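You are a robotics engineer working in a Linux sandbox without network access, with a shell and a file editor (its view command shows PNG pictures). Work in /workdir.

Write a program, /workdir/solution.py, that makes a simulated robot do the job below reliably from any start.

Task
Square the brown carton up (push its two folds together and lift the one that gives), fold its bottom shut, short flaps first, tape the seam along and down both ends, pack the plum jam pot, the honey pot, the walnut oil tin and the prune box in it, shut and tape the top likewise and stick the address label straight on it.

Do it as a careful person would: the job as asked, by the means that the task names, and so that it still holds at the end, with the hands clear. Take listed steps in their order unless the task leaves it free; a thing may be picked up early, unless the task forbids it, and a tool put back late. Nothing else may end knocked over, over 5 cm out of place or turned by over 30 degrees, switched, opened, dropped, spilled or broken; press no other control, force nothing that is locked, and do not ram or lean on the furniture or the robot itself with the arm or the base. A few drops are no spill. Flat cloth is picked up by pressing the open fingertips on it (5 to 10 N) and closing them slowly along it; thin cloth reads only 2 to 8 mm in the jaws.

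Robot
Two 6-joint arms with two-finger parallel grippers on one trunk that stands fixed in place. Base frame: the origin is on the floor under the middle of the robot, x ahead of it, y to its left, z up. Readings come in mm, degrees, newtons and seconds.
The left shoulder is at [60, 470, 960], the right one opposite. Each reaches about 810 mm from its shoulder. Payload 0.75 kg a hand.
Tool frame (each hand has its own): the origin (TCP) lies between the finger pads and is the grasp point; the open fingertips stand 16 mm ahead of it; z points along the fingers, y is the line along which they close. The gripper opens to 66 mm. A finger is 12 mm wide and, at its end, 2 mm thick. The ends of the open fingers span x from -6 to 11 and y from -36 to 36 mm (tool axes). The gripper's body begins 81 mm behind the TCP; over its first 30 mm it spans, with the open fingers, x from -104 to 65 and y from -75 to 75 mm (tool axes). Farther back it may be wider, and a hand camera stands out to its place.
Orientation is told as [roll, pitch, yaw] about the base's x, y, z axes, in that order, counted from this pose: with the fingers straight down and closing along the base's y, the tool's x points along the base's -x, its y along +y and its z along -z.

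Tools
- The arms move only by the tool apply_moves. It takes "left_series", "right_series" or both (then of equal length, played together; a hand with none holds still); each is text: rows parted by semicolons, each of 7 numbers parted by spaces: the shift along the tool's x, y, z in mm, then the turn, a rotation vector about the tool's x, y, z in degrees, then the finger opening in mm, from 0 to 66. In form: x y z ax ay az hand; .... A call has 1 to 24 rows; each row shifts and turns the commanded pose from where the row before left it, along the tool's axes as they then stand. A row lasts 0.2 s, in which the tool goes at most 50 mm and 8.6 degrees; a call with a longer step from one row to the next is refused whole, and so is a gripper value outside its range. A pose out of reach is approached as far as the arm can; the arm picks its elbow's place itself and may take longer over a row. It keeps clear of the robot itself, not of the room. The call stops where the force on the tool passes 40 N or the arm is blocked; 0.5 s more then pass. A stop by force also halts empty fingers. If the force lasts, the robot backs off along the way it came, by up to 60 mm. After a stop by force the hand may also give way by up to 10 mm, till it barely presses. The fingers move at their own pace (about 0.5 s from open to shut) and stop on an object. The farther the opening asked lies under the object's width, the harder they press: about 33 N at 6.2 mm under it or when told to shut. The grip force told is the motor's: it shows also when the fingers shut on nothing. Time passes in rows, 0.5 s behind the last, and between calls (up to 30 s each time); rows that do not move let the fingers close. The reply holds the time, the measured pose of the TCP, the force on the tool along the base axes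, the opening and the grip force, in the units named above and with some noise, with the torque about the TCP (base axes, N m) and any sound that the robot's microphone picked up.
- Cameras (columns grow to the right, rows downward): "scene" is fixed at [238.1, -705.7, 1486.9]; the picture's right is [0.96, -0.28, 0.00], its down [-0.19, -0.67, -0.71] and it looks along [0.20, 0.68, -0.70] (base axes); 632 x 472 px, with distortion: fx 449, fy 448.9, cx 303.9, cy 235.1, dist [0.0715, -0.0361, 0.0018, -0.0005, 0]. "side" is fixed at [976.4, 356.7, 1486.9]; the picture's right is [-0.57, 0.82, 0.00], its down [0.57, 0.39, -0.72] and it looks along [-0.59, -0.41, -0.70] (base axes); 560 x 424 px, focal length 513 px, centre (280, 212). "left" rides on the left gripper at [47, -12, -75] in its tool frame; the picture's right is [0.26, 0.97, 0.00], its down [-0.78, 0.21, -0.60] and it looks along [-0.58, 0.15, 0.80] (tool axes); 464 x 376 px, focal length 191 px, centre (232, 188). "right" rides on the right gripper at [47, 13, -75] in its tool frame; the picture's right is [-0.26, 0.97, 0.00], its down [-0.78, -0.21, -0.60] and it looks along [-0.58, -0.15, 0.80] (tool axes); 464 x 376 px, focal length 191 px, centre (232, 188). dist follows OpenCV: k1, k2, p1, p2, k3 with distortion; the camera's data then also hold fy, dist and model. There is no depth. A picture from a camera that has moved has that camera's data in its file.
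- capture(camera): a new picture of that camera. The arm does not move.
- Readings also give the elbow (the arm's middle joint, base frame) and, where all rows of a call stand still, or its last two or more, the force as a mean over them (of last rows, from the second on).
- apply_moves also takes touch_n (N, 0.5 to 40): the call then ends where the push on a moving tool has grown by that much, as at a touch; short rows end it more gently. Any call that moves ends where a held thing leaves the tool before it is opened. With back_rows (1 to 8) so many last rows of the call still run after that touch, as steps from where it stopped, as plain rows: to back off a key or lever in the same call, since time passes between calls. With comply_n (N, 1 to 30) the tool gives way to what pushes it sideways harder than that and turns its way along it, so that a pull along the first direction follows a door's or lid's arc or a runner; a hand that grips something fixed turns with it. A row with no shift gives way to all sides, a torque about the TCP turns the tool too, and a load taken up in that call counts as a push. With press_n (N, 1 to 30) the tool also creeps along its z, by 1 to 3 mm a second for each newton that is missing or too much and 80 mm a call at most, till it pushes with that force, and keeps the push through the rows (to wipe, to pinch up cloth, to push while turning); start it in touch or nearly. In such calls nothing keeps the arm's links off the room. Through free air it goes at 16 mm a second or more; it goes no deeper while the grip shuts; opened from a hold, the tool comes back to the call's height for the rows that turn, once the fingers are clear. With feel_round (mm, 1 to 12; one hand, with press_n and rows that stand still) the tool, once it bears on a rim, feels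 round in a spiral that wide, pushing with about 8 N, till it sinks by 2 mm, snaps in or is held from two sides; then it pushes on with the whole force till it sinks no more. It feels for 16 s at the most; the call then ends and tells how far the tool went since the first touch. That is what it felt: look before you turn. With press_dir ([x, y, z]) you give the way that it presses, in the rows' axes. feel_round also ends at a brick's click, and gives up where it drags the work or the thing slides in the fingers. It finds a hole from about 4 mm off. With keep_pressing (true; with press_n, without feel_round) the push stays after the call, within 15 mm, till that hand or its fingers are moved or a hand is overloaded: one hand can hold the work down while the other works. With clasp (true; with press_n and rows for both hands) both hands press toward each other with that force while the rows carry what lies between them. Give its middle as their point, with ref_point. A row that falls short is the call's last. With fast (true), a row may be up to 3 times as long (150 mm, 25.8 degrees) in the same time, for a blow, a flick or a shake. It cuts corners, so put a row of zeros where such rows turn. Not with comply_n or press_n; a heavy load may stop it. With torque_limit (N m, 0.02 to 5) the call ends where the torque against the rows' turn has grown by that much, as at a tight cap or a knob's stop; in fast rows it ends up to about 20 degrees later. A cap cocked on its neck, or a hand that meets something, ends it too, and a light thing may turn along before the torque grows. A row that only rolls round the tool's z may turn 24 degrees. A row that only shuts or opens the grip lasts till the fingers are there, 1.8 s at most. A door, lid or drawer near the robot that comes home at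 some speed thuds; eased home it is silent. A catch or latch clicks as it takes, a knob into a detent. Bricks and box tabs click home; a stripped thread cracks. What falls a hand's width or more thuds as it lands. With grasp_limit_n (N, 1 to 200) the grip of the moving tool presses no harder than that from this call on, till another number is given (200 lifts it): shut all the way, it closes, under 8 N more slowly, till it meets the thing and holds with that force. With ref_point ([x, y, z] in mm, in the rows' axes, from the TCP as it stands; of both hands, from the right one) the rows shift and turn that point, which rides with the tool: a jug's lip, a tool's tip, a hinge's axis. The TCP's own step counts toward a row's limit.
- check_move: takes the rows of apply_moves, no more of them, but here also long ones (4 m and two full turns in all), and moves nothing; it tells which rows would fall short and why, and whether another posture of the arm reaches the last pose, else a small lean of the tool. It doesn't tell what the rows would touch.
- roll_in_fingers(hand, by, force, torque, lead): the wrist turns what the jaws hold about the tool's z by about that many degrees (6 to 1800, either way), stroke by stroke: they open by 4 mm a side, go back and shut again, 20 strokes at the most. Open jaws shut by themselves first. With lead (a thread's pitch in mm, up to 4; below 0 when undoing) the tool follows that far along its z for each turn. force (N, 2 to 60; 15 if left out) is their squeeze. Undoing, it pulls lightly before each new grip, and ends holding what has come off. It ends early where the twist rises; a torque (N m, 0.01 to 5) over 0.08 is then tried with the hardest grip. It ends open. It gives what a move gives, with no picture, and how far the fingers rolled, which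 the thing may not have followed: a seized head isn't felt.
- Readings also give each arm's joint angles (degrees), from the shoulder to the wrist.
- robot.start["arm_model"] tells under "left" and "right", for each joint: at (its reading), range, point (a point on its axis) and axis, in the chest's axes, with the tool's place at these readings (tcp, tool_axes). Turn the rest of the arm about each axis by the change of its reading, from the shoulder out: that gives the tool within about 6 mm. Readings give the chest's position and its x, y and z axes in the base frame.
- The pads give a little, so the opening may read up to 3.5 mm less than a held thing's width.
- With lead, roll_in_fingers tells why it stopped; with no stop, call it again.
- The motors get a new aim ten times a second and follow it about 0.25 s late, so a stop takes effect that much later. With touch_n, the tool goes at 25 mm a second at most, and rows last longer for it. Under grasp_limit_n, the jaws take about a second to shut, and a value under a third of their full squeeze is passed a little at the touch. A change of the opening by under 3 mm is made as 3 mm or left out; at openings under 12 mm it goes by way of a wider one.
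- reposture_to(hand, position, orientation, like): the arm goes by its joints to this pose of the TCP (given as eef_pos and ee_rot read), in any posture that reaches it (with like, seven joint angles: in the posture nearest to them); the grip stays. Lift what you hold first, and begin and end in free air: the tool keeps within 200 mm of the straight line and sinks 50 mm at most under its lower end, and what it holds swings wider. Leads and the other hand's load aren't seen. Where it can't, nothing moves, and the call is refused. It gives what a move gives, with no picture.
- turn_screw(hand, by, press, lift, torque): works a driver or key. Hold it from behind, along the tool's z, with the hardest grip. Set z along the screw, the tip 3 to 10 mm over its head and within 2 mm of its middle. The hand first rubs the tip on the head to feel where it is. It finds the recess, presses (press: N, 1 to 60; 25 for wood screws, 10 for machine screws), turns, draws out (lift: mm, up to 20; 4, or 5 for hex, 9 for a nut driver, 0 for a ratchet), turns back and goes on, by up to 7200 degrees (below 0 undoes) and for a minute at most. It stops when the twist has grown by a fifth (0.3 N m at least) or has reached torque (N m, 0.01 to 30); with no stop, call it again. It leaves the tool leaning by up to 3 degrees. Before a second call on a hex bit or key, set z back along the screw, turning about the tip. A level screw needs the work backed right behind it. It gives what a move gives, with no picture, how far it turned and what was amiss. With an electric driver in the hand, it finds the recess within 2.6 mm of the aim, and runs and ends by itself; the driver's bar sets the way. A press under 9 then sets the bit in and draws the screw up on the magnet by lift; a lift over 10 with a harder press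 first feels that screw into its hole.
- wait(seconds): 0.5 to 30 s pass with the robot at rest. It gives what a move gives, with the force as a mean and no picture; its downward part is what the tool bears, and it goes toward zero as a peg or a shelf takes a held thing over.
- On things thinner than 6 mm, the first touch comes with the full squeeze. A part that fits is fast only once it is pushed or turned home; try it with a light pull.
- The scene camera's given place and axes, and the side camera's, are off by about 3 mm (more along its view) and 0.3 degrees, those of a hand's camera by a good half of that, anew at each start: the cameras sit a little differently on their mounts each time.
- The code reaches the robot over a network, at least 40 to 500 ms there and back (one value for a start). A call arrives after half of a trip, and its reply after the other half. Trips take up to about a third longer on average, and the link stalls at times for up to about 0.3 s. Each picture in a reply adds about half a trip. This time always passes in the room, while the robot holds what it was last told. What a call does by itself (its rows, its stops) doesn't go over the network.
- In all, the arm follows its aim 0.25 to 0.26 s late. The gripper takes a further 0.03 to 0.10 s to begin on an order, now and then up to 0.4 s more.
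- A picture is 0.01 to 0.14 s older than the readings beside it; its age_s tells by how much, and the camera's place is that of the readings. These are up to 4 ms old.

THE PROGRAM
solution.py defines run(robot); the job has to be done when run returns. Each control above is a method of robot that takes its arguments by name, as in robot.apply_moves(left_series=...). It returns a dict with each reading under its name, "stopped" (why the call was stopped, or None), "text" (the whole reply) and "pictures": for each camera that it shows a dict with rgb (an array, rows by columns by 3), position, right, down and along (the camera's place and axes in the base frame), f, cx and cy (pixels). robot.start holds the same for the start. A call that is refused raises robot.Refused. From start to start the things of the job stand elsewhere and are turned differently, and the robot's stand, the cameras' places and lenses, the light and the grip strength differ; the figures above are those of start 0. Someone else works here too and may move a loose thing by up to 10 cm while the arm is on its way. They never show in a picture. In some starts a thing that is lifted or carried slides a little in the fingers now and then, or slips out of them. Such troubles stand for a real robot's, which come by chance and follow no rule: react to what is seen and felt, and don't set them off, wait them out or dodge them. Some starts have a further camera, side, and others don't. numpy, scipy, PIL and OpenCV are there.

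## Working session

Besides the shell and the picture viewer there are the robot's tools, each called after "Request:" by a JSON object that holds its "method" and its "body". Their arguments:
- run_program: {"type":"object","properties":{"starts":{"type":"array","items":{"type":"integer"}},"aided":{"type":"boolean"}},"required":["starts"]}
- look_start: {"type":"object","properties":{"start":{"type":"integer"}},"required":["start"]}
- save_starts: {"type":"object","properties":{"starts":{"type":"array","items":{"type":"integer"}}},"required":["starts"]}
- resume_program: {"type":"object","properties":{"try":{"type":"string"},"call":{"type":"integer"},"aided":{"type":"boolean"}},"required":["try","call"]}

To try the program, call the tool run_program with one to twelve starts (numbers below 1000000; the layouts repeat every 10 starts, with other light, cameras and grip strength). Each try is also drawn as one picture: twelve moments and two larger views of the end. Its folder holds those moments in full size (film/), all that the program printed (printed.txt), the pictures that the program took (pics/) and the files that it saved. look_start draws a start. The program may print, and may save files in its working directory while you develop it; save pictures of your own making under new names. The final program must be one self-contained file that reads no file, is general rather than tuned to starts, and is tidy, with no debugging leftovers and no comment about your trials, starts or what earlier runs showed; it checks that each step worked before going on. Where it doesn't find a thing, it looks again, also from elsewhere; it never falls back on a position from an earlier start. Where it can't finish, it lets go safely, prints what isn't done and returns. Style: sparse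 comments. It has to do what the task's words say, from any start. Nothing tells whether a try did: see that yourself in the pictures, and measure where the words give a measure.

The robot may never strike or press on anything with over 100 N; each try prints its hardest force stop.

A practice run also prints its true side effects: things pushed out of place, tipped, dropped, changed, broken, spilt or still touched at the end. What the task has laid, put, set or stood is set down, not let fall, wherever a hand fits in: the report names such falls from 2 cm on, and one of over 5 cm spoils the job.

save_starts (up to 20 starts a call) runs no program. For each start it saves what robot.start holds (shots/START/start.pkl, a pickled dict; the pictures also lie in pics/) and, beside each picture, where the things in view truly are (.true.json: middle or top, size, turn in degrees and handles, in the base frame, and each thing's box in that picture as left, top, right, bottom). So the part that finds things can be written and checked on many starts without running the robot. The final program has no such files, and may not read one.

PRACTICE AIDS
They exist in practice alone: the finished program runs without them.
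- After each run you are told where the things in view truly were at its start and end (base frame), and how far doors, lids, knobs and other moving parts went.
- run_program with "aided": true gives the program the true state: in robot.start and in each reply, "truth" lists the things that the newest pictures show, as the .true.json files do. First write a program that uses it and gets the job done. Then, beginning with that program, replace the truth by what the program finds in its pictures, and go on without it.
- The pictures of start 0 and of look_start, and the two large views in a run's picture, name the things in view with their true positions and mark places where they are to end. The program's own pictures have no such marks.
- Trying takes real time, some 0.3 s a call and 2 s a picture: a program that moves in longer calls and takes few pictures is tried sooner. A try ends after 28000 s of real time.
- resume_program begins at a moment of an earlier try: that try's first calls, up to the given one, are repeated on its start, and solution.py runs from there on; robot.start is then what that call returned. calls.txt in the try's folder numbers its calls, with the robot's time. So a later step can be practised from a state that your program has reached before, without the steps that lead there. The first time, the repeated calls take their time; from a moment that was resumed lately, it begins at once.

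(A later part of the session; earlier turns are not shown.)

```bash
cd /workdir; ls; wc -l src/*.py dev/*.py
```

```text
dev
pics
runs
shots
solution.py
src
start0
tmp
  123 src/a_geometry.py
  237 src/b_arm.py
  124 src/c_camera.py
   43 dev/ba.py
   41 dev/ba2.py
   29 dev/ba3.py
  199 dev/base.py
   32 dev/dry.py
  123 dev/load.py
   21 dev/mont.py
  972 total
```

```bash
cd /workdir; cat src/a_geometry.py src/b_arm.py
```

```text
import itertools

import cv2
import numpy as np
from scipy import ndimage, sparse
from scipy.optimize import least_squares
from scipy.spatial.transform import Rotation

X, Y, Z = np.eye(3)
DOWN = np.diag([-1.0, 1.0, -1.0])


class Failure(Exception):
    """A step cannot be done."""


def vec(*values):
    return np.array(values, float)


def unit(v):
    return np.asarray(v, float) / np.linalg.norm(v, axis=-1, keepdims=True)


def norm(v):
    return np.linalg.norm(v, axis=-1)


def sind(angle):
    return np.sin(np.radians(angle))


def cosd(angle):
    return np.cos(np.radians(angle))


def atand(y, x):
    return np.degrees(np.arctan2(y, x))


def wrap(angle, period=360.0):
    return (angle + period / 2) % period - period / 2


def rot_x(angle):
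    c, s = cosd(angle), sind(angle)
    return np.array([[1, 0, 0], [0, c, -s], [0, s, c]])


def rot_y(angle):
    c, s = cosd(angle), sind(angle)
    return np.array([[c, 0, s], [0, 1, 0], [-s, 0, c]])


def rot_z(angle):
    c, s = cosd(angle), sind(angle)
    return np.array([[c, -s, 0], [s, c, 0], [0, 0, 1]])


def from_rotvec(degrees):
    return cv2.Rodrigues(np.radians(np.asarray(degrees, float)))[0]


def to_rotvec(matrix):
    return np.degrees(Rotation.from_matrix(matrix).as_rotvec())


def heading(azimuth, elevation=0.0):
    return vec(cosd(azimuth) * cosd(elevation), sind(azimuth) * cosd(elevation), sind(elevation))


def axes(z, x=None, y=None):
    """Rotation with the given z axis and its x (or y) axis as near as possible to the one given."""
    z = unit(z)
    y = unit(np.cross(z, x)) if y is None else unit(y - z * np.dot(y, z))
    return np.column_stack([np.cross(y, z), y, z])


class Pose:
    def __init__(self, p=(0, 0, 0), R=np.eye(3)):
        self.p, self.R = np.array(p, float), np.array(R, float)

    def __matmul__(self, other):
        if isinstance(other, Pose):
            return Pose(self.p + self.R @ other.p, self.R @ other.R)
        return np.asarray(other, float) @ self.R.T + self.p

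    def __add__(self, shift):
        return Pose(self.p + shift, self.R)

    def __sub__(self, shift):
        return Pose(self.p - shift, self.R)

    @property
    def inv(self):
        return Pose(-self.R.T @ self.p, self.R.T)

    @property
    def yaw(self):
        return atand(self.R[1, 0], self.R[0, 0])

    def ahead(self, distance):
        return self + distance * self.R[:, 2]

    def turned(self, rotvec, about):
        R = from_rotvec(rotvec)
        return Pose(about + R @ (self.p - about), R @ self.R)

    def toward(self, other, share):
        turn = to_rotvec(self.R.T @ other.R)
        return Pose(self.p + share * (other.p - self.p), self.R @ from_rotvec(share * turn))

    def gap(self, other):
        return norm(other.p - self.p), norm(to_rotvec(self.R.T @ other.R))

    @staticmethod
    def small(six):
        return Pose(six[:3], from_rotvec(six[3:]))

    @staticmethod
    def placing(local, point, R):
        """The pose with rotation R that brings its point `local` to `point`."""
        return Pose(point - R @ np.asarray(local, float), R)
JOINTS = [0, 1, 3, 4, 5, 6]
TIP = vec(2.5, 0, 16)
OPEN = 66.0
STIFFNESS = vec(1.1, 4.6, 4.3, 0.8, 1.5, 0.15)  # N m per degree


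def block(*spans, step=20):
    """Points spread through a box."""
    ticks = [np.linspace(low, high, int(np.ceil(abs(high - low) / step)) + 1) for low, high in spans]
    return np.stack(np.meshgrid(*ticks, indexing='ij'), -1).reshape(-1, 3)


PALM = np.vstack([block((-25, 25), (-75, 75), (-100, -74), step=26), block((-40, 22), (-22, 22), (-200, -100), step=33),
                  block((-110, -55), (-30, 30), (-140, -95), step=30), block((38, 62), (-24, 24), (-90, -66), step=24)])
FINGER = np.vstack([block((-5 - 25 * k, 9 + 21 * k), (5 * k, 2 + 24 * k), (z, z), step=30)
                    for z in np.arange(16, -66, -10) for k in [min(1, (16 - z) / 60)]])


def hand_points(grip):
    finger = FINGER + Y * grip / 2
    return np.vstack([PALM, finger, finger * vec(1, -1, 1)])


class Arm:
    """Kinematics and state of one arm. Poses are true ones unless they are called nominal."""

    def __init__(self, name, model, chest):
        self.name = name
        points, joint_axes = np.array(model['point'])[JOINTS], np.array(model['axis'])[JOINTS]
        self.range = np.array(model['range'])[JOINTS]
        self.sign = np.sign(joint_axes[0, 2])
        self.shoulder = points[1] + chest
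        at = np.array(model['at'])[JOINTS]
        self.upper = (rot_z(self.sign * at[0]) @ rot_y(at[1])).T @ (points[2] - points[1]) * vec(1, 0, 1)
        self.fore = norm(points[4] - points[2])
        self.hand = norm(model['tcp'] - points[4])
        self.offsets, self.base, self.mount = np.zeros(6), Pose(), Pose()
        self.grip, self.push, self.push_at = OPEN, np.zeros(3), TIP

    def links(self, q):
        """Nominal elbow, wrist and tool pose."""
        swing = rot_z(self.sign * q[0])
        forearm = swing @ rot_y(q[1] + q[2])
        elbow = self.shoulder + swing @ rot_y(q[1]) @ self.upper
        wrist = elbow + self.fore * forearm[:, 2]
        R = forearm @ rot_z(self.sign * q[3]) @ rot_y(q[4]) @ rot_z(self.sign * q[5])
        return elbow, wrist, Pose(wrist + self.hand * R[:, 2], R)

    def nominal(self, q):
        return self.links(q)[2]

    def pose_at(self, q):
        return self.base @ self.nominal(q + self.offsets)

    def shell(self, q, grip):
        """Balls that stand for the hand and the arm's links: centres and radii."""
        elbow, wrist, tool = self.links(q + self.offsets)
        hand = tool @ hand_points(grip)
        links = np.vstack([np.linspace(self.shoulder, elbow, 8), np.linspace(elbow, wrist, 10)])
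        return self.base @ np.vstack([hand, links]), np.r_[np.zeros(len(hand)), np.full(len(links), 40.0)]

    def nominal_solutions(self, pose):
        w = pose.p - self.hand * pose.R[:, 2] - self.shoulder
        upper, reach = norm(self.upper), norm(w)
        cosine = (reach ** 2 - upper ** 2 - self.fore ** 2) / (2 * upper * self.fore)
        if abs(cosine) > 1:
            return []
        bend, crook = np.degrees(np.arccos(cosine)), atand(self.upper[0], self.upper[2])
        swing = atand(w[1], w[0])
        q1 = atand(norm(w[:2]), w[2]) - atand(self.fore * sind(bend), upper + self.fore * cosine) - crook
        M = (rot_z(swing) @ rot_y(q1 + bend + crook)).T @ pose.R
        a, b, c = atand(M[1, 2], M[0, 2]), atand(norm(M[:2, 2]), M[2, 2]), atand(M[2, 1], -M[2, 0])
        s = self.sign
        return [vec(s * swing, q1, bend + crook, s * wrap(a + flip), -b if flip else b, s * wrap(c + flip))
                for flip in (0, 180)]

    def margin(self, q):
        """Degrees to the nearest joint limit or to the stretched elbow."""
        return min((q - self.range[:, 0]).min(), (self.range[:, 1] - q).min(), q[2] - 15)

    def solutions(self, pose):
        found = [wrap(q - self.offsets) for q in self.nominal_solutions(self.base.inv @ pose)]
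        return [q for q in found if self.margin(q) > 1]

    def joints_for(self, pose, near):
        return min(self.solutions(pose), key=lambda q: norm(q - near), default=None)

    def track(self, poses, q):
        """Joints along closely spaced poses, or None where the arm cannot follow them."""
        path = []
        for pose in poses:
            following = self.joints_for(pose, q)
            if following is None or np.abs(following - q).max() > 50:
                return None
            q = following
            path.append(q)
        return path

    def read(self, reply):
        get = lambda key: reply[f'{self.name}_{key}']
        R = Rotation.from_euler('xyz', get('ee_rot'), degrees=True).as_matrix() @ DOWN
        self.reading = Pose(get('eef_pos'), R)
        self.q = np.array(get('joint angles'))[JOINTS]
        self.pose = self.pose_at(self.q)
        self.force = np.array(reply.get(f'{self.name}_mean force', get('contact_force')))
        self.width = get('grip_width')

    def forget_aim(self):
        self.aim_q, self.sent, self.push = self.q.copy(), self.reading, np.zeros(3)

    @property
    def aim(self):
        return self.pose_at(self.aim_q)

    def strain(self, q, push):
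        """How far the soft joints must be aimed beyond q for the hand to push with this force."""
        if not push.any():
            return 0
        point = self.pose_at(q) @ self.push_at
        return vec(*[(self.pose_at(q + 0.1 * step) @ self.push_at - point) @ push for step in np.eye(6)]) / 1.745 / STIFFNESS

    def rows(self, steps):
        text = []
        for self.aim_q, self.grip, self.push in steps:
            step = self.sent.inv @ self.nominal(self.aim_q + self.strain(self.aim_q, self.push))
            six = np.round(np.r_[step.p, to_rotvec(step.R)], 3)
            self.sent = self.sent @ Pose.small(six)
            text.append(' '.join(f'{value:.3f}' for value in (*six, self.grip)))
        return '; '.join(text)


class Body:
    """Both arms, with the motions that the job is made of."""

    def __init__(self, robot):
        self.robot = robot
        start = robot.start
        chest = np.round(start['chest position'])
        self.arms = [Arm(name, start['arm_model'][name], chest) for name in ('left', 'right')]
        self.left, self.right = self.arms
        for arm in self.arms:
            arm.read(start)
            arm.forget_aim()

    def call(self, control, **arguments):
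        try:
            reply = getattr(self.robot, control)(**arguments)
        except self.robot.Refused as refusal:
            raise Failure(f'{control} was refused: {refusal}')
        if 'left_eef_pos' in reply:
            for arm in self.arms:
                arm.read(reply)
        return reply

    def play(self, paths, **options):
        """Runs paths {arm: [(joints, grip, push), ...]} of equal length. Returns False if they were stopped."""
        for first in range(0, len(next(iter(paths.values()))), 24):
            series = {f'{arm.name}_series': arm.rows(path[first:first + 24]) for arm, path in paths.items()}
            reply = self.call('apply_moves', **series, **options)
            if reply['stopped'] or 'out of reach' in reply['text']:
                for arm in paths:
                    arm.forget_aim()
                return False
        return True

    def follow(self, routes, speed=30.0, turn=6.0, rest=0, **options):
        """Straight moves of all arms in step through waypoints: poses, (pose, grip) or (pose, grip, push)."""
        routes = {arm: route if isinstance(route, list) else [route] for arm, route in routes.items()}
        paths = {arm: [(arm.aim_q, arm.grip, arm.push)] for arm in routes}
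        for waypoints in zip(*routes.values()):
            legs, steps = {}, 1
            for arm, waypoint in zip(routes, waypoints):
                q, *held = paths[arm][-1]
                goal, *given = waypoint if isinstance(waypoint, tuple) else (waypoint,)
                grip, push = given + held[len(given):]
                legs[arm] = arm.pose_at(q), goal, grip, push
                distance, angle = arm.pose_at(q).gap(goal)
                steps = max(steps, int(np.ceil(max(distance / speed, angle / turn, norm(push - held[1]) / 2.5) - 1e-3)))
            shares = np.arange(1, steps + 1) / steps
            for arm, (start, goal, grip, push) in legs.items():
                q, _, pushed = paths[arm][-1]
                path = arm.track([start.toward(goal, share) for share in shares], q)
                if path is None:
                    raise Failure(f'the {arm.name} hand cannot reach {np.round(goal.p)}')
                paths[arm] += [(q, grip, pushed + share * (push - pushed)) for q, share in zip(path, shares)]
        return self.play({arm: path[1:] + path[-1:] * rest for arm, path in paths.items()}, **options)

    def move(self, arm, route, **options):
        return self.follow({arm: route}, **options)

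    def set_grip(self, arm, width, **options):
        return self.play({arm: [(arm.aim_q, width, arm.push)]}, **options)

    def press(self, pushes, **options):
        return self.follow({arm: (arm.aim, arm.grip, vec(*push)) for arm, push in pushes.items()}, **options)

    def settle(self, goals, tolerance=1.2, tries=3):
        """Takes up what the soft joints leave between the hands and their goals."""
        for _ in range(tries):
            off = {arm: goal.p - arm.pose.p for arm, goal in goals.items() if norm(goal.p - arm.pose.p) > tolerance}
            if not off:
                return
            self.follow({arm: arm.aim + shift * min(1, 15 / norm(shift)) for arm, shift in off.items()}, rest=1)

    def lead(self, routes, limit=35.0, speed=6.0, **options):
        """Follows waypoints against a load, aiming ahead by as much as the hands have lagged."""
        lag = {arm: np.zeros(3) for arm in routes}
        for goals in zip(*routes.values()):
            if not self.follow({arm: goal + lag[arm] for arm, goal in zip(routes, goals)}, speed=speed, **options):
                return False
            for arm, goal in zip(routes, goals):
                lag[arm] = lag[arm] + 0.7 * (goal.p - arm.pose.p)
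                lag[arm] *= min(1, limit / max(norm(lag[arm]), 1e-6))
        return True

    def swing(self, goals):
        """Moves by the joints to {arm: q}."""
        for arm, q in goals.items():
            if q[4] * arm.aim_q[4] < 0:
                self.reposture(arm, q)
        steps = 1
        while True:
            paths = {arm: list(np.linspace(arm.aim_q, q, steps + 1)) for arm, q in goals.items()}
            gaps = [arm.nominal(a).gap(arm.nominal(b)) for arm, path in paths.items() for a, b in zip(path, path[1:])]
            excess = (np.array(gaps) / (45, 8)).max()
            if excess <= 1:
                return self.play({arm: [(q, arm.grip, arm.push) for q in path[1:]] for arm, path in paths.items()})
            steps = int(steps * excess) + 1

    def reposture(self, arm, q):
        goal = arm.nominal(q)
        angles = Rotation.from_matrix(goal.R @ DOWN).as_euler('xyz', degrees=True)
        reply = self.call('reposture_to', hand=arm.name, position=goal.p.tolist(), orientation=angles.tolist(),
                          like=np.insert(q, 2, 0).tolist())
        arm.aim_q, arm.sent = q, goal
        if reply['stopped']:
            arm.forget_aim()
```

```bash
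cd /workdir; cat src/c_camera.py dev/load.py dev/dry.py; cat solution.py
```

```text
class View:
    """A picture with its lens and place. The place of a hand's picture follows the arm's calibration."""

    def __init__(self, picture, arm=None):
        self.rgb, self.arm = np.ascontiguousarray(picture['rgb'][:, :, :3], np.uint8), arm
        self.lens = np.array([[picture['f'], 0, picture['cx']], [0, picture.get('fy', picture['f']), picture['cy']], [0, 0, 1]])
        self.dist = np.array(picture.get('dist', np.zeros(5)), float)
        self.told = Pose(picture['position'], axes(picture['along'], x=picture['right']))
        if arm:
            self.q, self.on_tool = arm.q.copy(), arm.reading.inv @ self.told
        self.locate()

    def locate(self):
        self.pose = self.arm.pose_at(self.q) @ self.arm.mount @ self.on_tool if self.arm else self.told

    def project(self, points):
        """Pixels of points; those behind the camera or far off its axis land outside the picture."""
        local = self.pose.inv @ points
        depth = local[..., 2]
        seen = depth > (0.3 if self.arm else 0.6) * norm(local)
        x, y = (local[..., k] / np.where(seen, depth, 1) for k in (0, 1))
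        if self.dist.any():
            k1, k2, p1, p2, k3 = self.dist
            r2 = x * x + y * y
            gain = 1 + r2 * (k1 + r2 * (k2 + r2 * k3))
            x, y = x * gain + 2 * p1 * x * y + p2 * (r2 + 2 * x * x), y * gain + p1 * (r2 + 2 * y * y) + 2 * p2 * x * y
        pixels = np.stack([x, y], -1) * self.lens.diagonal()[:2] + self.lens[:2, 2]
        return np.where(seen[..., None], pixels, -1000.0)

    def sample(self, image, points):
        """Values of a picture-sized image at a two-dimensional grid of points; zero outside."""
        pixels = self.project(points).astype(np.float32)
        return cv2.remap(image, pixels[..., 0], pixels[..., 1], cv2.INTER_LINEAR)


def finger_mask(views):
    """The pixels of a hand's camera that its own open fingers leave free."""
    dark = np.percentile([view.rgb.max(2) for view in views], 80, axis=0)
    dark = dark < 0.5 * np.percentile(dark, 80)
    return 1 - cv2.dilate(dark.astype(np.uint8), np.ones((7, 7)))


def features(view, free):
    """SIFT features of the picture as if it looked straight down: rays (camera axes), descriptors, angles."""
    focal, half = 240, 400
    down = lambda u, v: np.stack([(half - v) / focal, (half - u) / focal, -np.ones_like(u, float)], -1)
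    points = view.pose.p + down(*np.meshgrid(np.arange(2 * half), np.arange(2 * half)))
    grey = (255 * (cv2.cvtColor(view.rgb, cv2.COLOR_RGB2GRAY) / 255) ** 0.7).astype(np.uint8)
    mask = cv2.erode(view.sample(free, points), np.ones((7, 7)))
    keys, words = cv2.SIFT_create(1500, contrastThreshold=0.012).detectAndCompute(view.sample(grey, points), mask)
    if len(keys) < 2:
        return np.zeros((2, 3)) + Z, np.zeros((2, 128), np.float32), np.zeros(2)
    rays = unit(down(*(np.array([key.pt for key in keys]).T - 0.25)))
    return rays @ view.pose.R, np.sqrt(words / words.sum(1, keepdims=True)), np.array([key.angle for key in keys], np.float32)


def match_views(views, found):
    """Index pairs of views and the rays of the features that they share."""
    matches = []
    for i, j in itertools.combinations(range(len(views)), 2):
        (rays_i, words_i, angles_i), (rays_j, words_j, angles_j) = found[i], found[j]
        baseline = views[j].pose.p - views[i].pose.p
        if norm(baseline) < 30:
            continue
        likeness = words_i @ words_j.T
        likeness[np.abs(np.abs(angles_i[:, None] - angles_j) - 180) < 155] = 0
        rows, best = np.arange(len(rays_i)), likeness.argmax(1)
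        top, mutual = likeness[rows, best], likeness.argmax(0)[best] == rows
        likeness[rows, best] = 0
        normals = unit(np.cross(baseline, rays_i @ views[i].pose.R.T))
        off_plane = np.abs((normals * (rays_j[best] @ views[j].pose.R.T)).sum(1))
        good = mutual & (1 - top < 0.56 * (1 - likeness.max(1))) & (off_plane < 0.25)
        if good.sum() >= 6:
            matches.append(np.c_[np.tile([i, j], (good.sum(), 1)), rays_i[good], rays_j[best[good]]])
    if not matches:
        raise Failure('the hand cameras show nothing to calibrate the arms on')
    matches = np.vstack(matches)
    return matches[:, 0].astype(int), matches[:, 1].astype(int), matches[:, 2:5], matches[:, 5:]


class Calibration:
    """Joint offsets, arm bases and camera mounts from features that the hands' pictures share."""
    SPREAD = np.tile([1, 0.6, 0.6, 4, 4, 5, 4, 4, 4, 0.3, 0.3, 0.3, 1.5, 1.5, 1.5, 0.2, 0.2, 0.2], 2)

    def __init__(self, arms, views):
        self.arms, self.views = arms, views
        for arm in arms:
            arm.free = finger_mask([view for view in views if view.arm is arm])
        self.i, self.j, self.rays_i, self.rays_j = match_views(views, [features(view, view.arm.free) for view in views])

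    def apply(self, values):
        for arm, own in zip(self.arms, values.reshape(2, 18)):
            arm.offsets, arm.mount = own[:6], Pose.small(own[12:])
            arm.base = Pose(arm.shoulder) @ Pose.small(own[6:12]) @ Pose(-arm.shoulder)
        for view in self.views:
            view.locate()
        return np.array([view.pose.p for view in self.views]), np.array([view.pose.R for view in self.views])

    def rays(self, values):
        places, turns = self.apply(values)
        a, b = np.einsum('nij,nj->ni', turns[self.i], self.rays_i), np.einsum('nij,nj->ni', turns[self.j], self.rays_j)
        return places[self.i], places[self.j] - places[self.i], a, b

    def errors(self, values):
        _, baseline, a, b = self.rays(values)
        return (baseline * np.cross(a, b)).sum(1) / np.hypot(norm(np.cross(baseline, a)), norm(np.cross(baseline, b)))

    def solve(self):
        values = np.zeros(36)
        for scale in (0.08, 0.05, 0.03, 0.02, 0.012, 0.008, 0.005, 0.003, 0.002, 0.002, 0.002, 0.002):
            errors = self.errors(values)
            slopes = np.column_stack([(self.errors(values + 0.01 * step) - errors) / 0.01 for step in np.eye(36)])
            weights = 1 / (1 + (errors / scale) ** 2) ** 2 / max(2 * scale, 0.004) ** 2
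            normal = (slopes.T * weights) @ slopes + np.diag(self.SPREAD ** -2.0)
            values = values - np.linalg.solve(normal, (slopes.T * weights) @ errors + values / self.SPREAD ** 2)
        self.values, self.good = values, np.abs(self.errors(values)) < 0.003
        self.covariance = np.linalg.inv(normal)
        return self.good.mean()

    def points(self):
        place, baseline, a, b = self.rays(self.values)
        normal = np.cross(a, b)
        depth = (np.cross(baseline, b) * normal).sum(1) / (normal * normal).sum(1)
        return (place + a * depth[:, None])[self.good & (depth > 0) & (norm(normal) > 0.15)]
import glob as _g
for _f in sorted(_g.glob('/workdir/src/*.py')): exec(compile(open(_f).read(),_f,'exec'))
import pickle,os,json,time
np.set_printoptions(precision=1,suppress=True,linewidth=200)
def fake_body(n):
    class R: start=pickle.load(open(f'/workdir/shots/{n}/start.pkl','rb'))
    return Body(R)
def set_cal(arms,values):
    for arm,own in zip(arms,values.reshape(2,18)):
        arm.offsets, arm.mount = own[:6], Pose.small(own[12:]); arm.base = Pose(arm.shoulder) @ Pose.small(own[6:12]) @ Pose(-arm.shoulder); arm.pose=arm.pose_at(arm.q)
def ortho(v,z,x0,x1,y0,y1,s,grid=50):
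    xs=np.arange(x1,x0,-1/s); ys=np.arange(y1,y0,-1/s)
    P=np.stack([*np.meshgrid(xs,ys,indexing='ij'),np.full((len(xs),len(ys)),z)],-1); uv=v.project(P).astype(np.float32)
    im=cv2.remap(v.rgb[:,:,::-1].copy(),uv[...,0],uv[...,1],cv2.INTER_CUBIC)
    if grid:
        for x in range(int(np.ceil(x0/grid)*grid),int(x1),grid):
            cv2.line(im,(0,int((x1-x)*s)),(im.shape[1],int((x1-x)*s)),(255,255,0),1); cv2.putText(im,str(x),(2,int((x1-x)*s)-2),0,0.4,(255,255,255))
        for y in range(int(np.ceil(y0/grid)*grid),int(y1),grid):
            cv2.line(im,(int((y1-y)*s),0),(int((y1-y)*s),im.shape[0]),(255,255,0),1); cv2.putText(im,str(y),(int((y1-y)*s)+2,12),0,0.4,(255,255,255))
    return im
def tile(ims,cols,path='/workdir/tmp/a.png',scale=1):
    h=max(i.shape[0] for i in ims); w=max(i.shape[1] for i in ims)
    ims=[cv2.copyMakeBorder(i,0,h-i.shape[0],0,w-i.shape[1],0) for i in ims]; ims+=[np.zeros_like(ims[0])]*(-len(ims)%cols)
    im=np.vstack([np.hstack(ims[i:i+cols]) for i in range(0,len(ims),cols)])
    cv2.imwrite(path,cv2.resize(im,None,fx=scale,fy=scale,interpolation=cv2.INTER_AREA if scale<1 else cv2.INTER_CUBIC))
def load_view(path):
    d=pickle.load(open(path,'rb')); v=View.__new__(View); v.__dict__.update(d); v.pose=Pose(*d['pose']); v.arm=d['arm']; return v
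class DevMixin:
    """call counting, marks, truth, saved views"""
    n=0; truth={}
    def call(s,control,**k):
        r=super().call(control,**k); s.n+=1; s.last=r; s.last_control=control
        if r.get('truth'): s.truth={t['name'].replace('brown carton','c'):t for t in r['truth']}
        if control!='capture':
            pickle.dump((s.n,r['t'],bool(r.get('stopped')),[(a.q,a.aim_q,a.force,np.array(r.get(a.name+'_torque',[0,0,0])),a.width) for a in s.arms]),open('log.pkl','ab'))
            extra=[l for l in r['text'].split('\n') if l.strip() and not l.startswith(('t:','left_','right_','chest')) and 'joints allow' not in l and 'stops so far' not in l]
            if extra or r.get('stopped'): print('  >>',s.n,str(r.get('stopped'))[:70],[e[:110] for e in extra if not e.startswith('stopped')])
        return r
    def mark(s,tag=''):
        if s.last_control=='capture': s.call('wait',seconds=0.5)
        def flat(o):
            if isinstance(o,Pose): return ('#P',o.p,o.R)
            if isinstance(o,Arm): return ('#A',o.name)
            if isinstance(o,dict): return {flat(k):flat(v) for k,v in o.items()}
            if isinstance(o,list): return [flat(v) for v in o]
            if type(o).__name__ in globals() and hasattr(o,'__dict__') and not isinstance(o,type): return ('#O',type(o).__name__,flat(o.__dict__))
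            if isinstance(o,tuple): return ('#T',[flat(v) for v in o])
            return o
        st=flat({k:v for k,v in s.__dict__.items() if k not in('robot','last','arms','left','right')}); arms=[flat(a.__dict__) for a in s.arms]
        pickle.dump((st,arms),open(f'state_{s.n}.pkl','wb')); print('MARK',tag,s.n)
    @classmethod
    def resume(cls,robot,run,n):
        s=cls.__new__(cls); st,arms=pickle.load(open(f'/workdir/runs/{run}/state_{n}.pkl','rb'))
        s.arms=[Arm.__new__(Arm),Arm.__new__(Arm)]; s.left,s.right=s.arms
        def un(o):
            if isinstance(o,tuple):
                if o[0]=='#P': return Pose(o[1],o[2])
                if o[0]=='#A': return s.arms[o[1]=='right']
                if o[0]=='#T': return tuple(un(v) for v in o[1])
                if o[0]=='#O': x=globals()[o[1]].__new__(globals()[o[1]]); x.__dict__.update(un(o[2])); return x
            if isinstance(o,dict): return {un(k):un(v) for k,v in o.items()}
            if isinstance(o,list): return [un(v) for v in o]
            return o
        for a,d in zip(s.arms,arms): a.__dict__.update(un(d))
        s.__dict__.update(un(st)); s.robot=robot
        for a in s.arms:
            if not hasattr(a,'sent'): a.sent=a.aim_nominal; a.push=np.zeros(3); a.push_at=TIP
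        if robot is not None: s.last=robot.start
        return s
    def pic(s,cam,tag=None):
        name=cam if isinstance(cam,str) else cam.name
        v=View(s.call('capture',camera=name)['pictures'][name],{'left':s.left,'right':s.right}.get(name))
        s.keep(v,tag); return v
    def keep(s,v,tag=None):
        pickle.dump(dict(rgb=v.rgb,lens=v.lens,dist=v.dist,pose=(v.pose.p,v.pose.R),arm=v.arm and v.arm.name,truth=s.truth,tools=[(a.pose.p,a.pose.R,a.width) for a in s.arms]),open(f'v{s.n:04d}{"_"+tag if tag else ""}.pkl','wb'))
    def show(s,tag='',*names):
        o=[''.join(w[0] for w in n.split()[1:])+f"={t['now']:.0f}" for n,t in s.truth.items() if 'now' in t]
        c=s.truth.get('c'); print(tag,s.n,(c['centre'],c['yaw'],c['tilt']) if c else '',' '.join(o),*[(t['centre'],t['yaw'],t['tilt']) for n,t in s.truth.items() if any(k in n for k in names)])
    def st(s,a,tag=''): print(' ',tag,a.name[0],a.pose.p,'e',a.pose.p-a.aim.p,'de',to_rotvec(a.pose.R@a.aim.R.T),'f',a.force,'w',a.width,'q',a.q.round().astype(int))
    def goto(s,a,pose,flip=False):
        q=[q for q in a.solutions(pose) if (q[4]<0)==flip]
        if not q: raise Failure(f'no posture {pose.p}')
        s.swing({a:q[0]})
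class Dev(DevMixin,Body):
    @classmethod
    def fresh(cls,robot,n):
        s=cls(robot); set_cal(s.arms,pickle.load(open(f'/workdir/dev/cal{n}.pkl','rb')))
        dx,dy,dw={3:(2,-6,-0.6),14:(5.5,0.5,0.3)}[n]; g=(Pose((473+dx,-40+dy,0),rot_z(dw))@Pose((-473,40,0))).inv
        for a in s.arms: a.base=g@a.base; a.pose=a.pose_at(a.q)
        return s
def tip(p,R): return Pose.placing(TIP,np.asarray(p,float),R)
def cam_aim(a,pos,target,down):
    cam=Pose(vec(47,-12,-75),axes(vec(-.58,.15,.8),x=vec(.26,.97,0))) if a.name=='left' else Pose(vec(47,13,-75),axes(vec(-.58,-.15,.8),x=vec(-.26,.97,0)))
    return Pose(pos,axes(np.asarray(target,float)-pos,y=np.asarray(down,float)))@cam.inv
def gunpose(p,az,beta):
    t=heading(az); return Pose(p,np.column_stack([cosd(beta)*t+sind(beta)*Z,-sind(beta)*t+cosd(beta)*Z,np.cross(t,Z)]))
def look_pose(a,pos,target,down=Z,off=18):
    P=cam_aim(a,pos,target,down); right=unit(np.cross(down,np.asarray(target,float)-pos))
    return P.turned(-off*right,np.asarray(pos,float))
def dense(poses,speed=20,turn=6):
    out=[poses[0]]
    for a,c in zip(poses,poses[1:]):
        n=max(1,int(np.ceil((np.array(a.gap(c))/(speed,turn)).max()))); out+=[a.toward(c,k/n) for k in range(1,n+1)]
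    return out
def rate(a,poses):
    o=[]
    for q in a.solutions(poses[0]):
        p=a.track(dense(poses),q)
        if p is not None: o.append((round(min(a.margin(x) for x in p)),round(min(abs(x[4]) for x in p)),bool(q[4]<0),p))
    return o
def gap(a,qa,ga,c,qc,gc):
    from scipy.spatial.distance import cdist
    (A,ra),(B,rb)=a.shell(qa,ga),c.shell(qc,gc); return (cdist(A,B)-ra[:,None]-rb).min()
def read_log(run):
    o=[]; f=open(_g.glob(f'/workdir/runs/{run}*/log.pkl')[0],'rb')
    while True:
        try: o.append(pickle.load(f))
        except EOFError: return o
def jac(a,q):
    P=a.nominal(q); J=[]
    for e in np.eye(6):
        Q=a.nominal(q+0.01*e); J.append(np.r_[(Q.p-P.p)/1000/np.radians(0.01),to_rotvec(Q.R@P.R.T)/0.01])
    return np.array(J).T
# kinematic dry run of solution.py: python dev/dry.py [start]
import sys,os,runpy
exec(open('/workdir/dev/load.py').read())
class Fake:
    dry=True
    class Refused(Exception): pass
    def __init__(s,n):
        s.start=pickle.load(open(f'/workdir/shots/{n}/start.pkl','rb')); s.truth=json.load(open(f'/workdir/shots/{n}/pics/000_scene.true.json'))['things']
    def reply(s,**k):
        b=sys._getframe(2).f_locals['self']; r=dict(stopped=None,text='',t=0,truth=s.truth)
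        for a in b.arms:
            P=a.nominal(a.aim_q); r.update({a.name+'_eef_pos':P.p,a.name+'_ee_rot':Rotation.from_matrix(P.R@DOWN).as_euler('xyz',degrees=True),a.name+'_joint angles':np.insert(a.aim_q,2,0),a.name+'_contact_force':[0,0,0],a.name+'_grip_width':a.grip})
        from scipy.spatial.distance import cdist
        (A,ra),(B,rb)=[a.shell(a.aim_q,a.grip) for a in b.arms]; d=(cdist(A,B)-ra[:,None]-rb).min()
        low=[(P[:len(PALM),2]-740).min() for P in (A,B)]; mg=[a.margin(a.aim_q) for a in b.arms]
        if d<25 or min(low)<8 or min(mg)<6 or min(abs(a.aim_q[4]) for a in b.arms)<8: print('call',b.n+1,'gap %.0f'%d,'palm',np.round(low),'margin',np.round(mg),'q4',[round(a.aim_q[4]) for a in b.arms],file=sys.stderr)
        return r
    def apply_moves(s,**k):
        for key,v in k.items():
            if key.endswith('series'):
                for row in v.split(';'):
                    x=np.array(row.split(),float); assert norm(x[:3])<=50 and norm(x[3:6])<=8.6,(key,x)
        return s.reply()
    def wait(s,**k): return s.reply()
    def reposture_to(s,**k):
        b=sys._getframe(1).f_locals['self']; a=[a for a in b.arms if a.name==k['hand']][0]; a.aim_q=np.delete(k['like'],2); return s.reply()
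    def capture(s,camera): return dict(pictures={camera:s.start['pictures'].get(camera,s.start['pictures']['scene'])},truth=s.truth)
os.makedirs('/workdir/tmp/dry',exist_ok=True); os.chdir('/workdir/tmp/dry')
import io,contextlib
with contextlib.redirect_stdout(io.StringIO() if '-v' not in sys.argv else sys.stdout) as o:
    runpy.run_path('/workdir/solution.py')['run'](Fake(int(sys.argv[1]) if len(sys.argv)>1 else 3))
print('dry ok')
exec(open('/workdir/dev/load.py').read())
def run(robot):
    b=Dev(robot); L=b.left; R=b.right; rng=np.random.default_rng(1)
    def ok(a,q):
        C,r=a.shell(q,66); s=1 if a is L else -1
        return a.margin(q)>8 and q[4]>12 and (C[:-18,2].min()>880) and (C[:,1]*s-r).min()>20 and C[:-18,0].min()>230 and (C[:,0]-(C[:,2]-740)*0.4).max()<(640 if a is R else 720)
    def pick(a,far):
        while True:
            q=a.aim_q+rng.normal(size=6)*(vec(30,25,35,50,30,60) if far else vec(4,4,5,6,6,8))
            if all(ok(a,x) for x in np.linspace(a.aim_q,q,8)[1:]): return q
    b.goto(R,Pose((400,-250,1050),DOWN))
    for i in range(110): b.swing({a:pick(a,i%3==0) for a in b.arms}); 
    for i in range(10): b.swing({a:pick(a,i%3==0) for a in b.arms}); b.call('wait',seconds=1.5)
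```

View /workdir/start0/pics/000_scene.png

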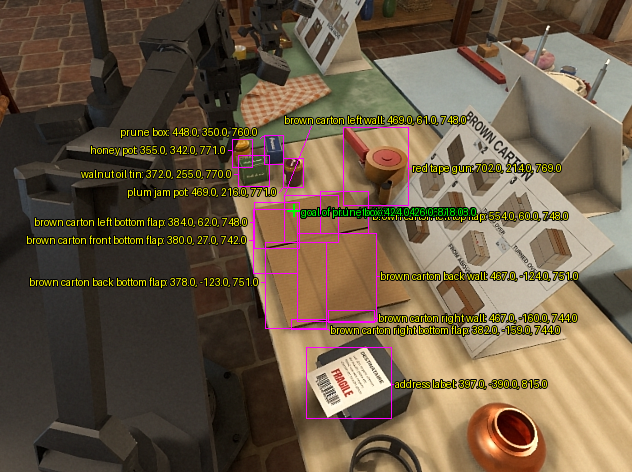

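```bash
cd /workdir; ls runs; ls runs/023_start3 runs/027_start3 | head -80; cat shots/3/pics/000_scene.true.json | python -c "
import json,sys
d=json.load(sys.stdin)
for t in d['things']: print(json.dumps(t))
"; ls runs/027*/*.py runs/023*/*.py
```

```text
002_start3
003_start3
004_start3
005_start3
006_start3
007_start3
008_start1
009_start1
010_start1
011_start3
012_start14
012_start3
013_start3
014_start3
015_start3
016_start3
017_start3
018_start3
019_start3
020_start3
021_start3
022_start3
023_start3
024_start3
025_start3
026_start3
027_start3
028_start14
028_start3
028_start7
runs/023_start3:
calls.txt
film
film.png
log.pkl
pics
printed.txt
solution.py
state_105.pkl
state_82.pkl
state_99.pkl
v0051.pkl
v0056.pkl
v0060.pkl
v0062.pkl
v0066.pkl
v0068.pkl
v0081.pkl
v0089.pkl
v0098.pkl
v0101.pkl
v0104.pkl

runs/027_start3:
calls.txt
film
film.png
log.pkl
pics
printed.txt
solution.py
state_124.pkl
v0118.pkl
v0123.pkl
v0127.pkl
{"name": "brown carton", "centre": [473.0, 35.0, 742.0], "size": [220.0, 101.0, 4.0], "yaw": -90.0, "tilt": 0, "foot_top_z": [740.0, 743.0]}
{"name": "plum jam pot", "centre": [407.0, 255.0, 771.0], "size": [52.0, 52.0, 62.0], "yaw": -152.0, "tilt": 0, "foot_top_z": [740.0, 802.0], "box": [163, 172, 185, 206]}
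{"name": "brown carton inside", "top": [428.0, 35.0, 818.0], "size": [208.0, 138.0], "yaw": -90.0}
{"name": "honey pot", "centre": [384.0, 364.0, 771.0], "size": [52.0, 52.0, 62.0], "yaw": 133.0, "tilt": 0, "foot_top_z": [740.0, 802.0]}
{"name": "walnut oil tin", "centre": [505.0, 248.0, 770.0], "size": [40.0, 70.0, 60.0], "yaw": 145.0, "tilt": 0, "foot_top_z": [740.0, 800.0], "box": [198, 157, 221, 193]}
{"name": "prune box", "centre": [498.0, 345.0, 760.0], "size": [45.0, 85.0, 40.0], "yaw": 54.0, "tilt": 0, "foot_top_z": [740.0, 780.0], "box": [170, 146, 209, 169]}
{"name": "address label", "centre": [410.0, -340.0, 815.0], "size": [76.0, 114.0, 0.0], "yaw": -90.0, "tilt": 0, "foot_top_z": [814.0, 816.0], "box": [283, 343, 368, 421]}
{"name": "brown carton back bottom flap", "centre": [384.0, -115.0, 751.0], "handles": [[354.0, -151.0, 751.0]], "moves": "turns", "axis": [0.0, -1.0, 0.0], "pivot": [422.0, -115.0, 751.0], "now": 0.0, "shut_open": [90.0, 0.0], "box": [201, 264, 291, 364]}
{"name": "brown carton left bottom flap", "centre": [388.0, 70.0, 748.0], "handles": [[358.0, 46.0, 749.0]], "moves": "turns", "axis": [0.0, -1.0, 0.03], "pivot": [426.0, 70.0, 748.0], "now": 0.0, "shut_open": [90.0, 0.0], "box": [172, 222, 234, 279]}
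{"name": "brown carton right bottom flap", "centre": [388.0, -150.0, 744.0], "handles": [[358.0, -126.0, 744.0]], "moves": "turns", "axis": [0.0, 1.0, -0.03], "pivot": [426.0, -150.0, 744.0], "now": -0.0, "shut_open": [90.0, 0.0], "box": [258, 342, 291, 363]}
{"name": "brown carton front bottom flap", "centre": [384.0, 35.0, 742.0], "handles": [[354.0, 71.0, 742.0]], "moves": "turns", "axis": [0.0, 1.0, 0.0], "pivot": [422.0, 35.0, 742.0], "now": 0.0, "shut_open": [90.0, 0.0], "box": [170, 238, 233, 307]}
{"name": "brown carton left wall", "centre": [473.0, 70.0, 748.0], "moves": "turns", "axis": [-1.0, 0.0, 0.0], "pivot": [473.0, -5.0, 749.0], "now": 2.0, "shut_open": [90.0, 0.0], "box": [202, 204, 272, 263]}
{"name": "brown carton back wall", "centre": [473.0, -115.0, 751.0], "moves": "turns", "axis": [-1.0, 0.0, 0.0], "pivot": [473.0, -225.0, 749.0], "now": 178.0, "shut_open": [90.0, 0.0], "box": [233, 242, 336, 343]}
{"name": "brown carton right wall", "centre": [473.0, -150.0, 744.0], "moves": "turns", "axis": [-1.0, 0.0, 0.0], "pivot": [473.0, -75.0, 743.0], "now": 2.0, "shut_open": [90.0, 0.0], "box": [294, 316, 334, 342]}
{"name": "brown carton left top flap", "centre": [558.0, 70.0, 748.0], "handles": [[588.0, 70.0, 748.0]], "moves": "turns", "axis": [0.0, 1.0, -0.03], "pivot": [520.0, 70.0, 748.0], "now": 0.0, "shut_open": [90.0, 0.0], "box": [239, 192, 300, 242]}
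{"name": "red tape gun", "centre": [677.0, 211.0, 769.0], "size": [307.0, 125.0, 58.0], "yaw": -90.0, "tilt": 0, "foot_top_z": [740.0, 798.0], "handles": [[660.0, 305.0, 769.0]], "box": [238, 123, 311, 209]}
runs/023_start3/solution.py
runs/027_start3/solution.py
```

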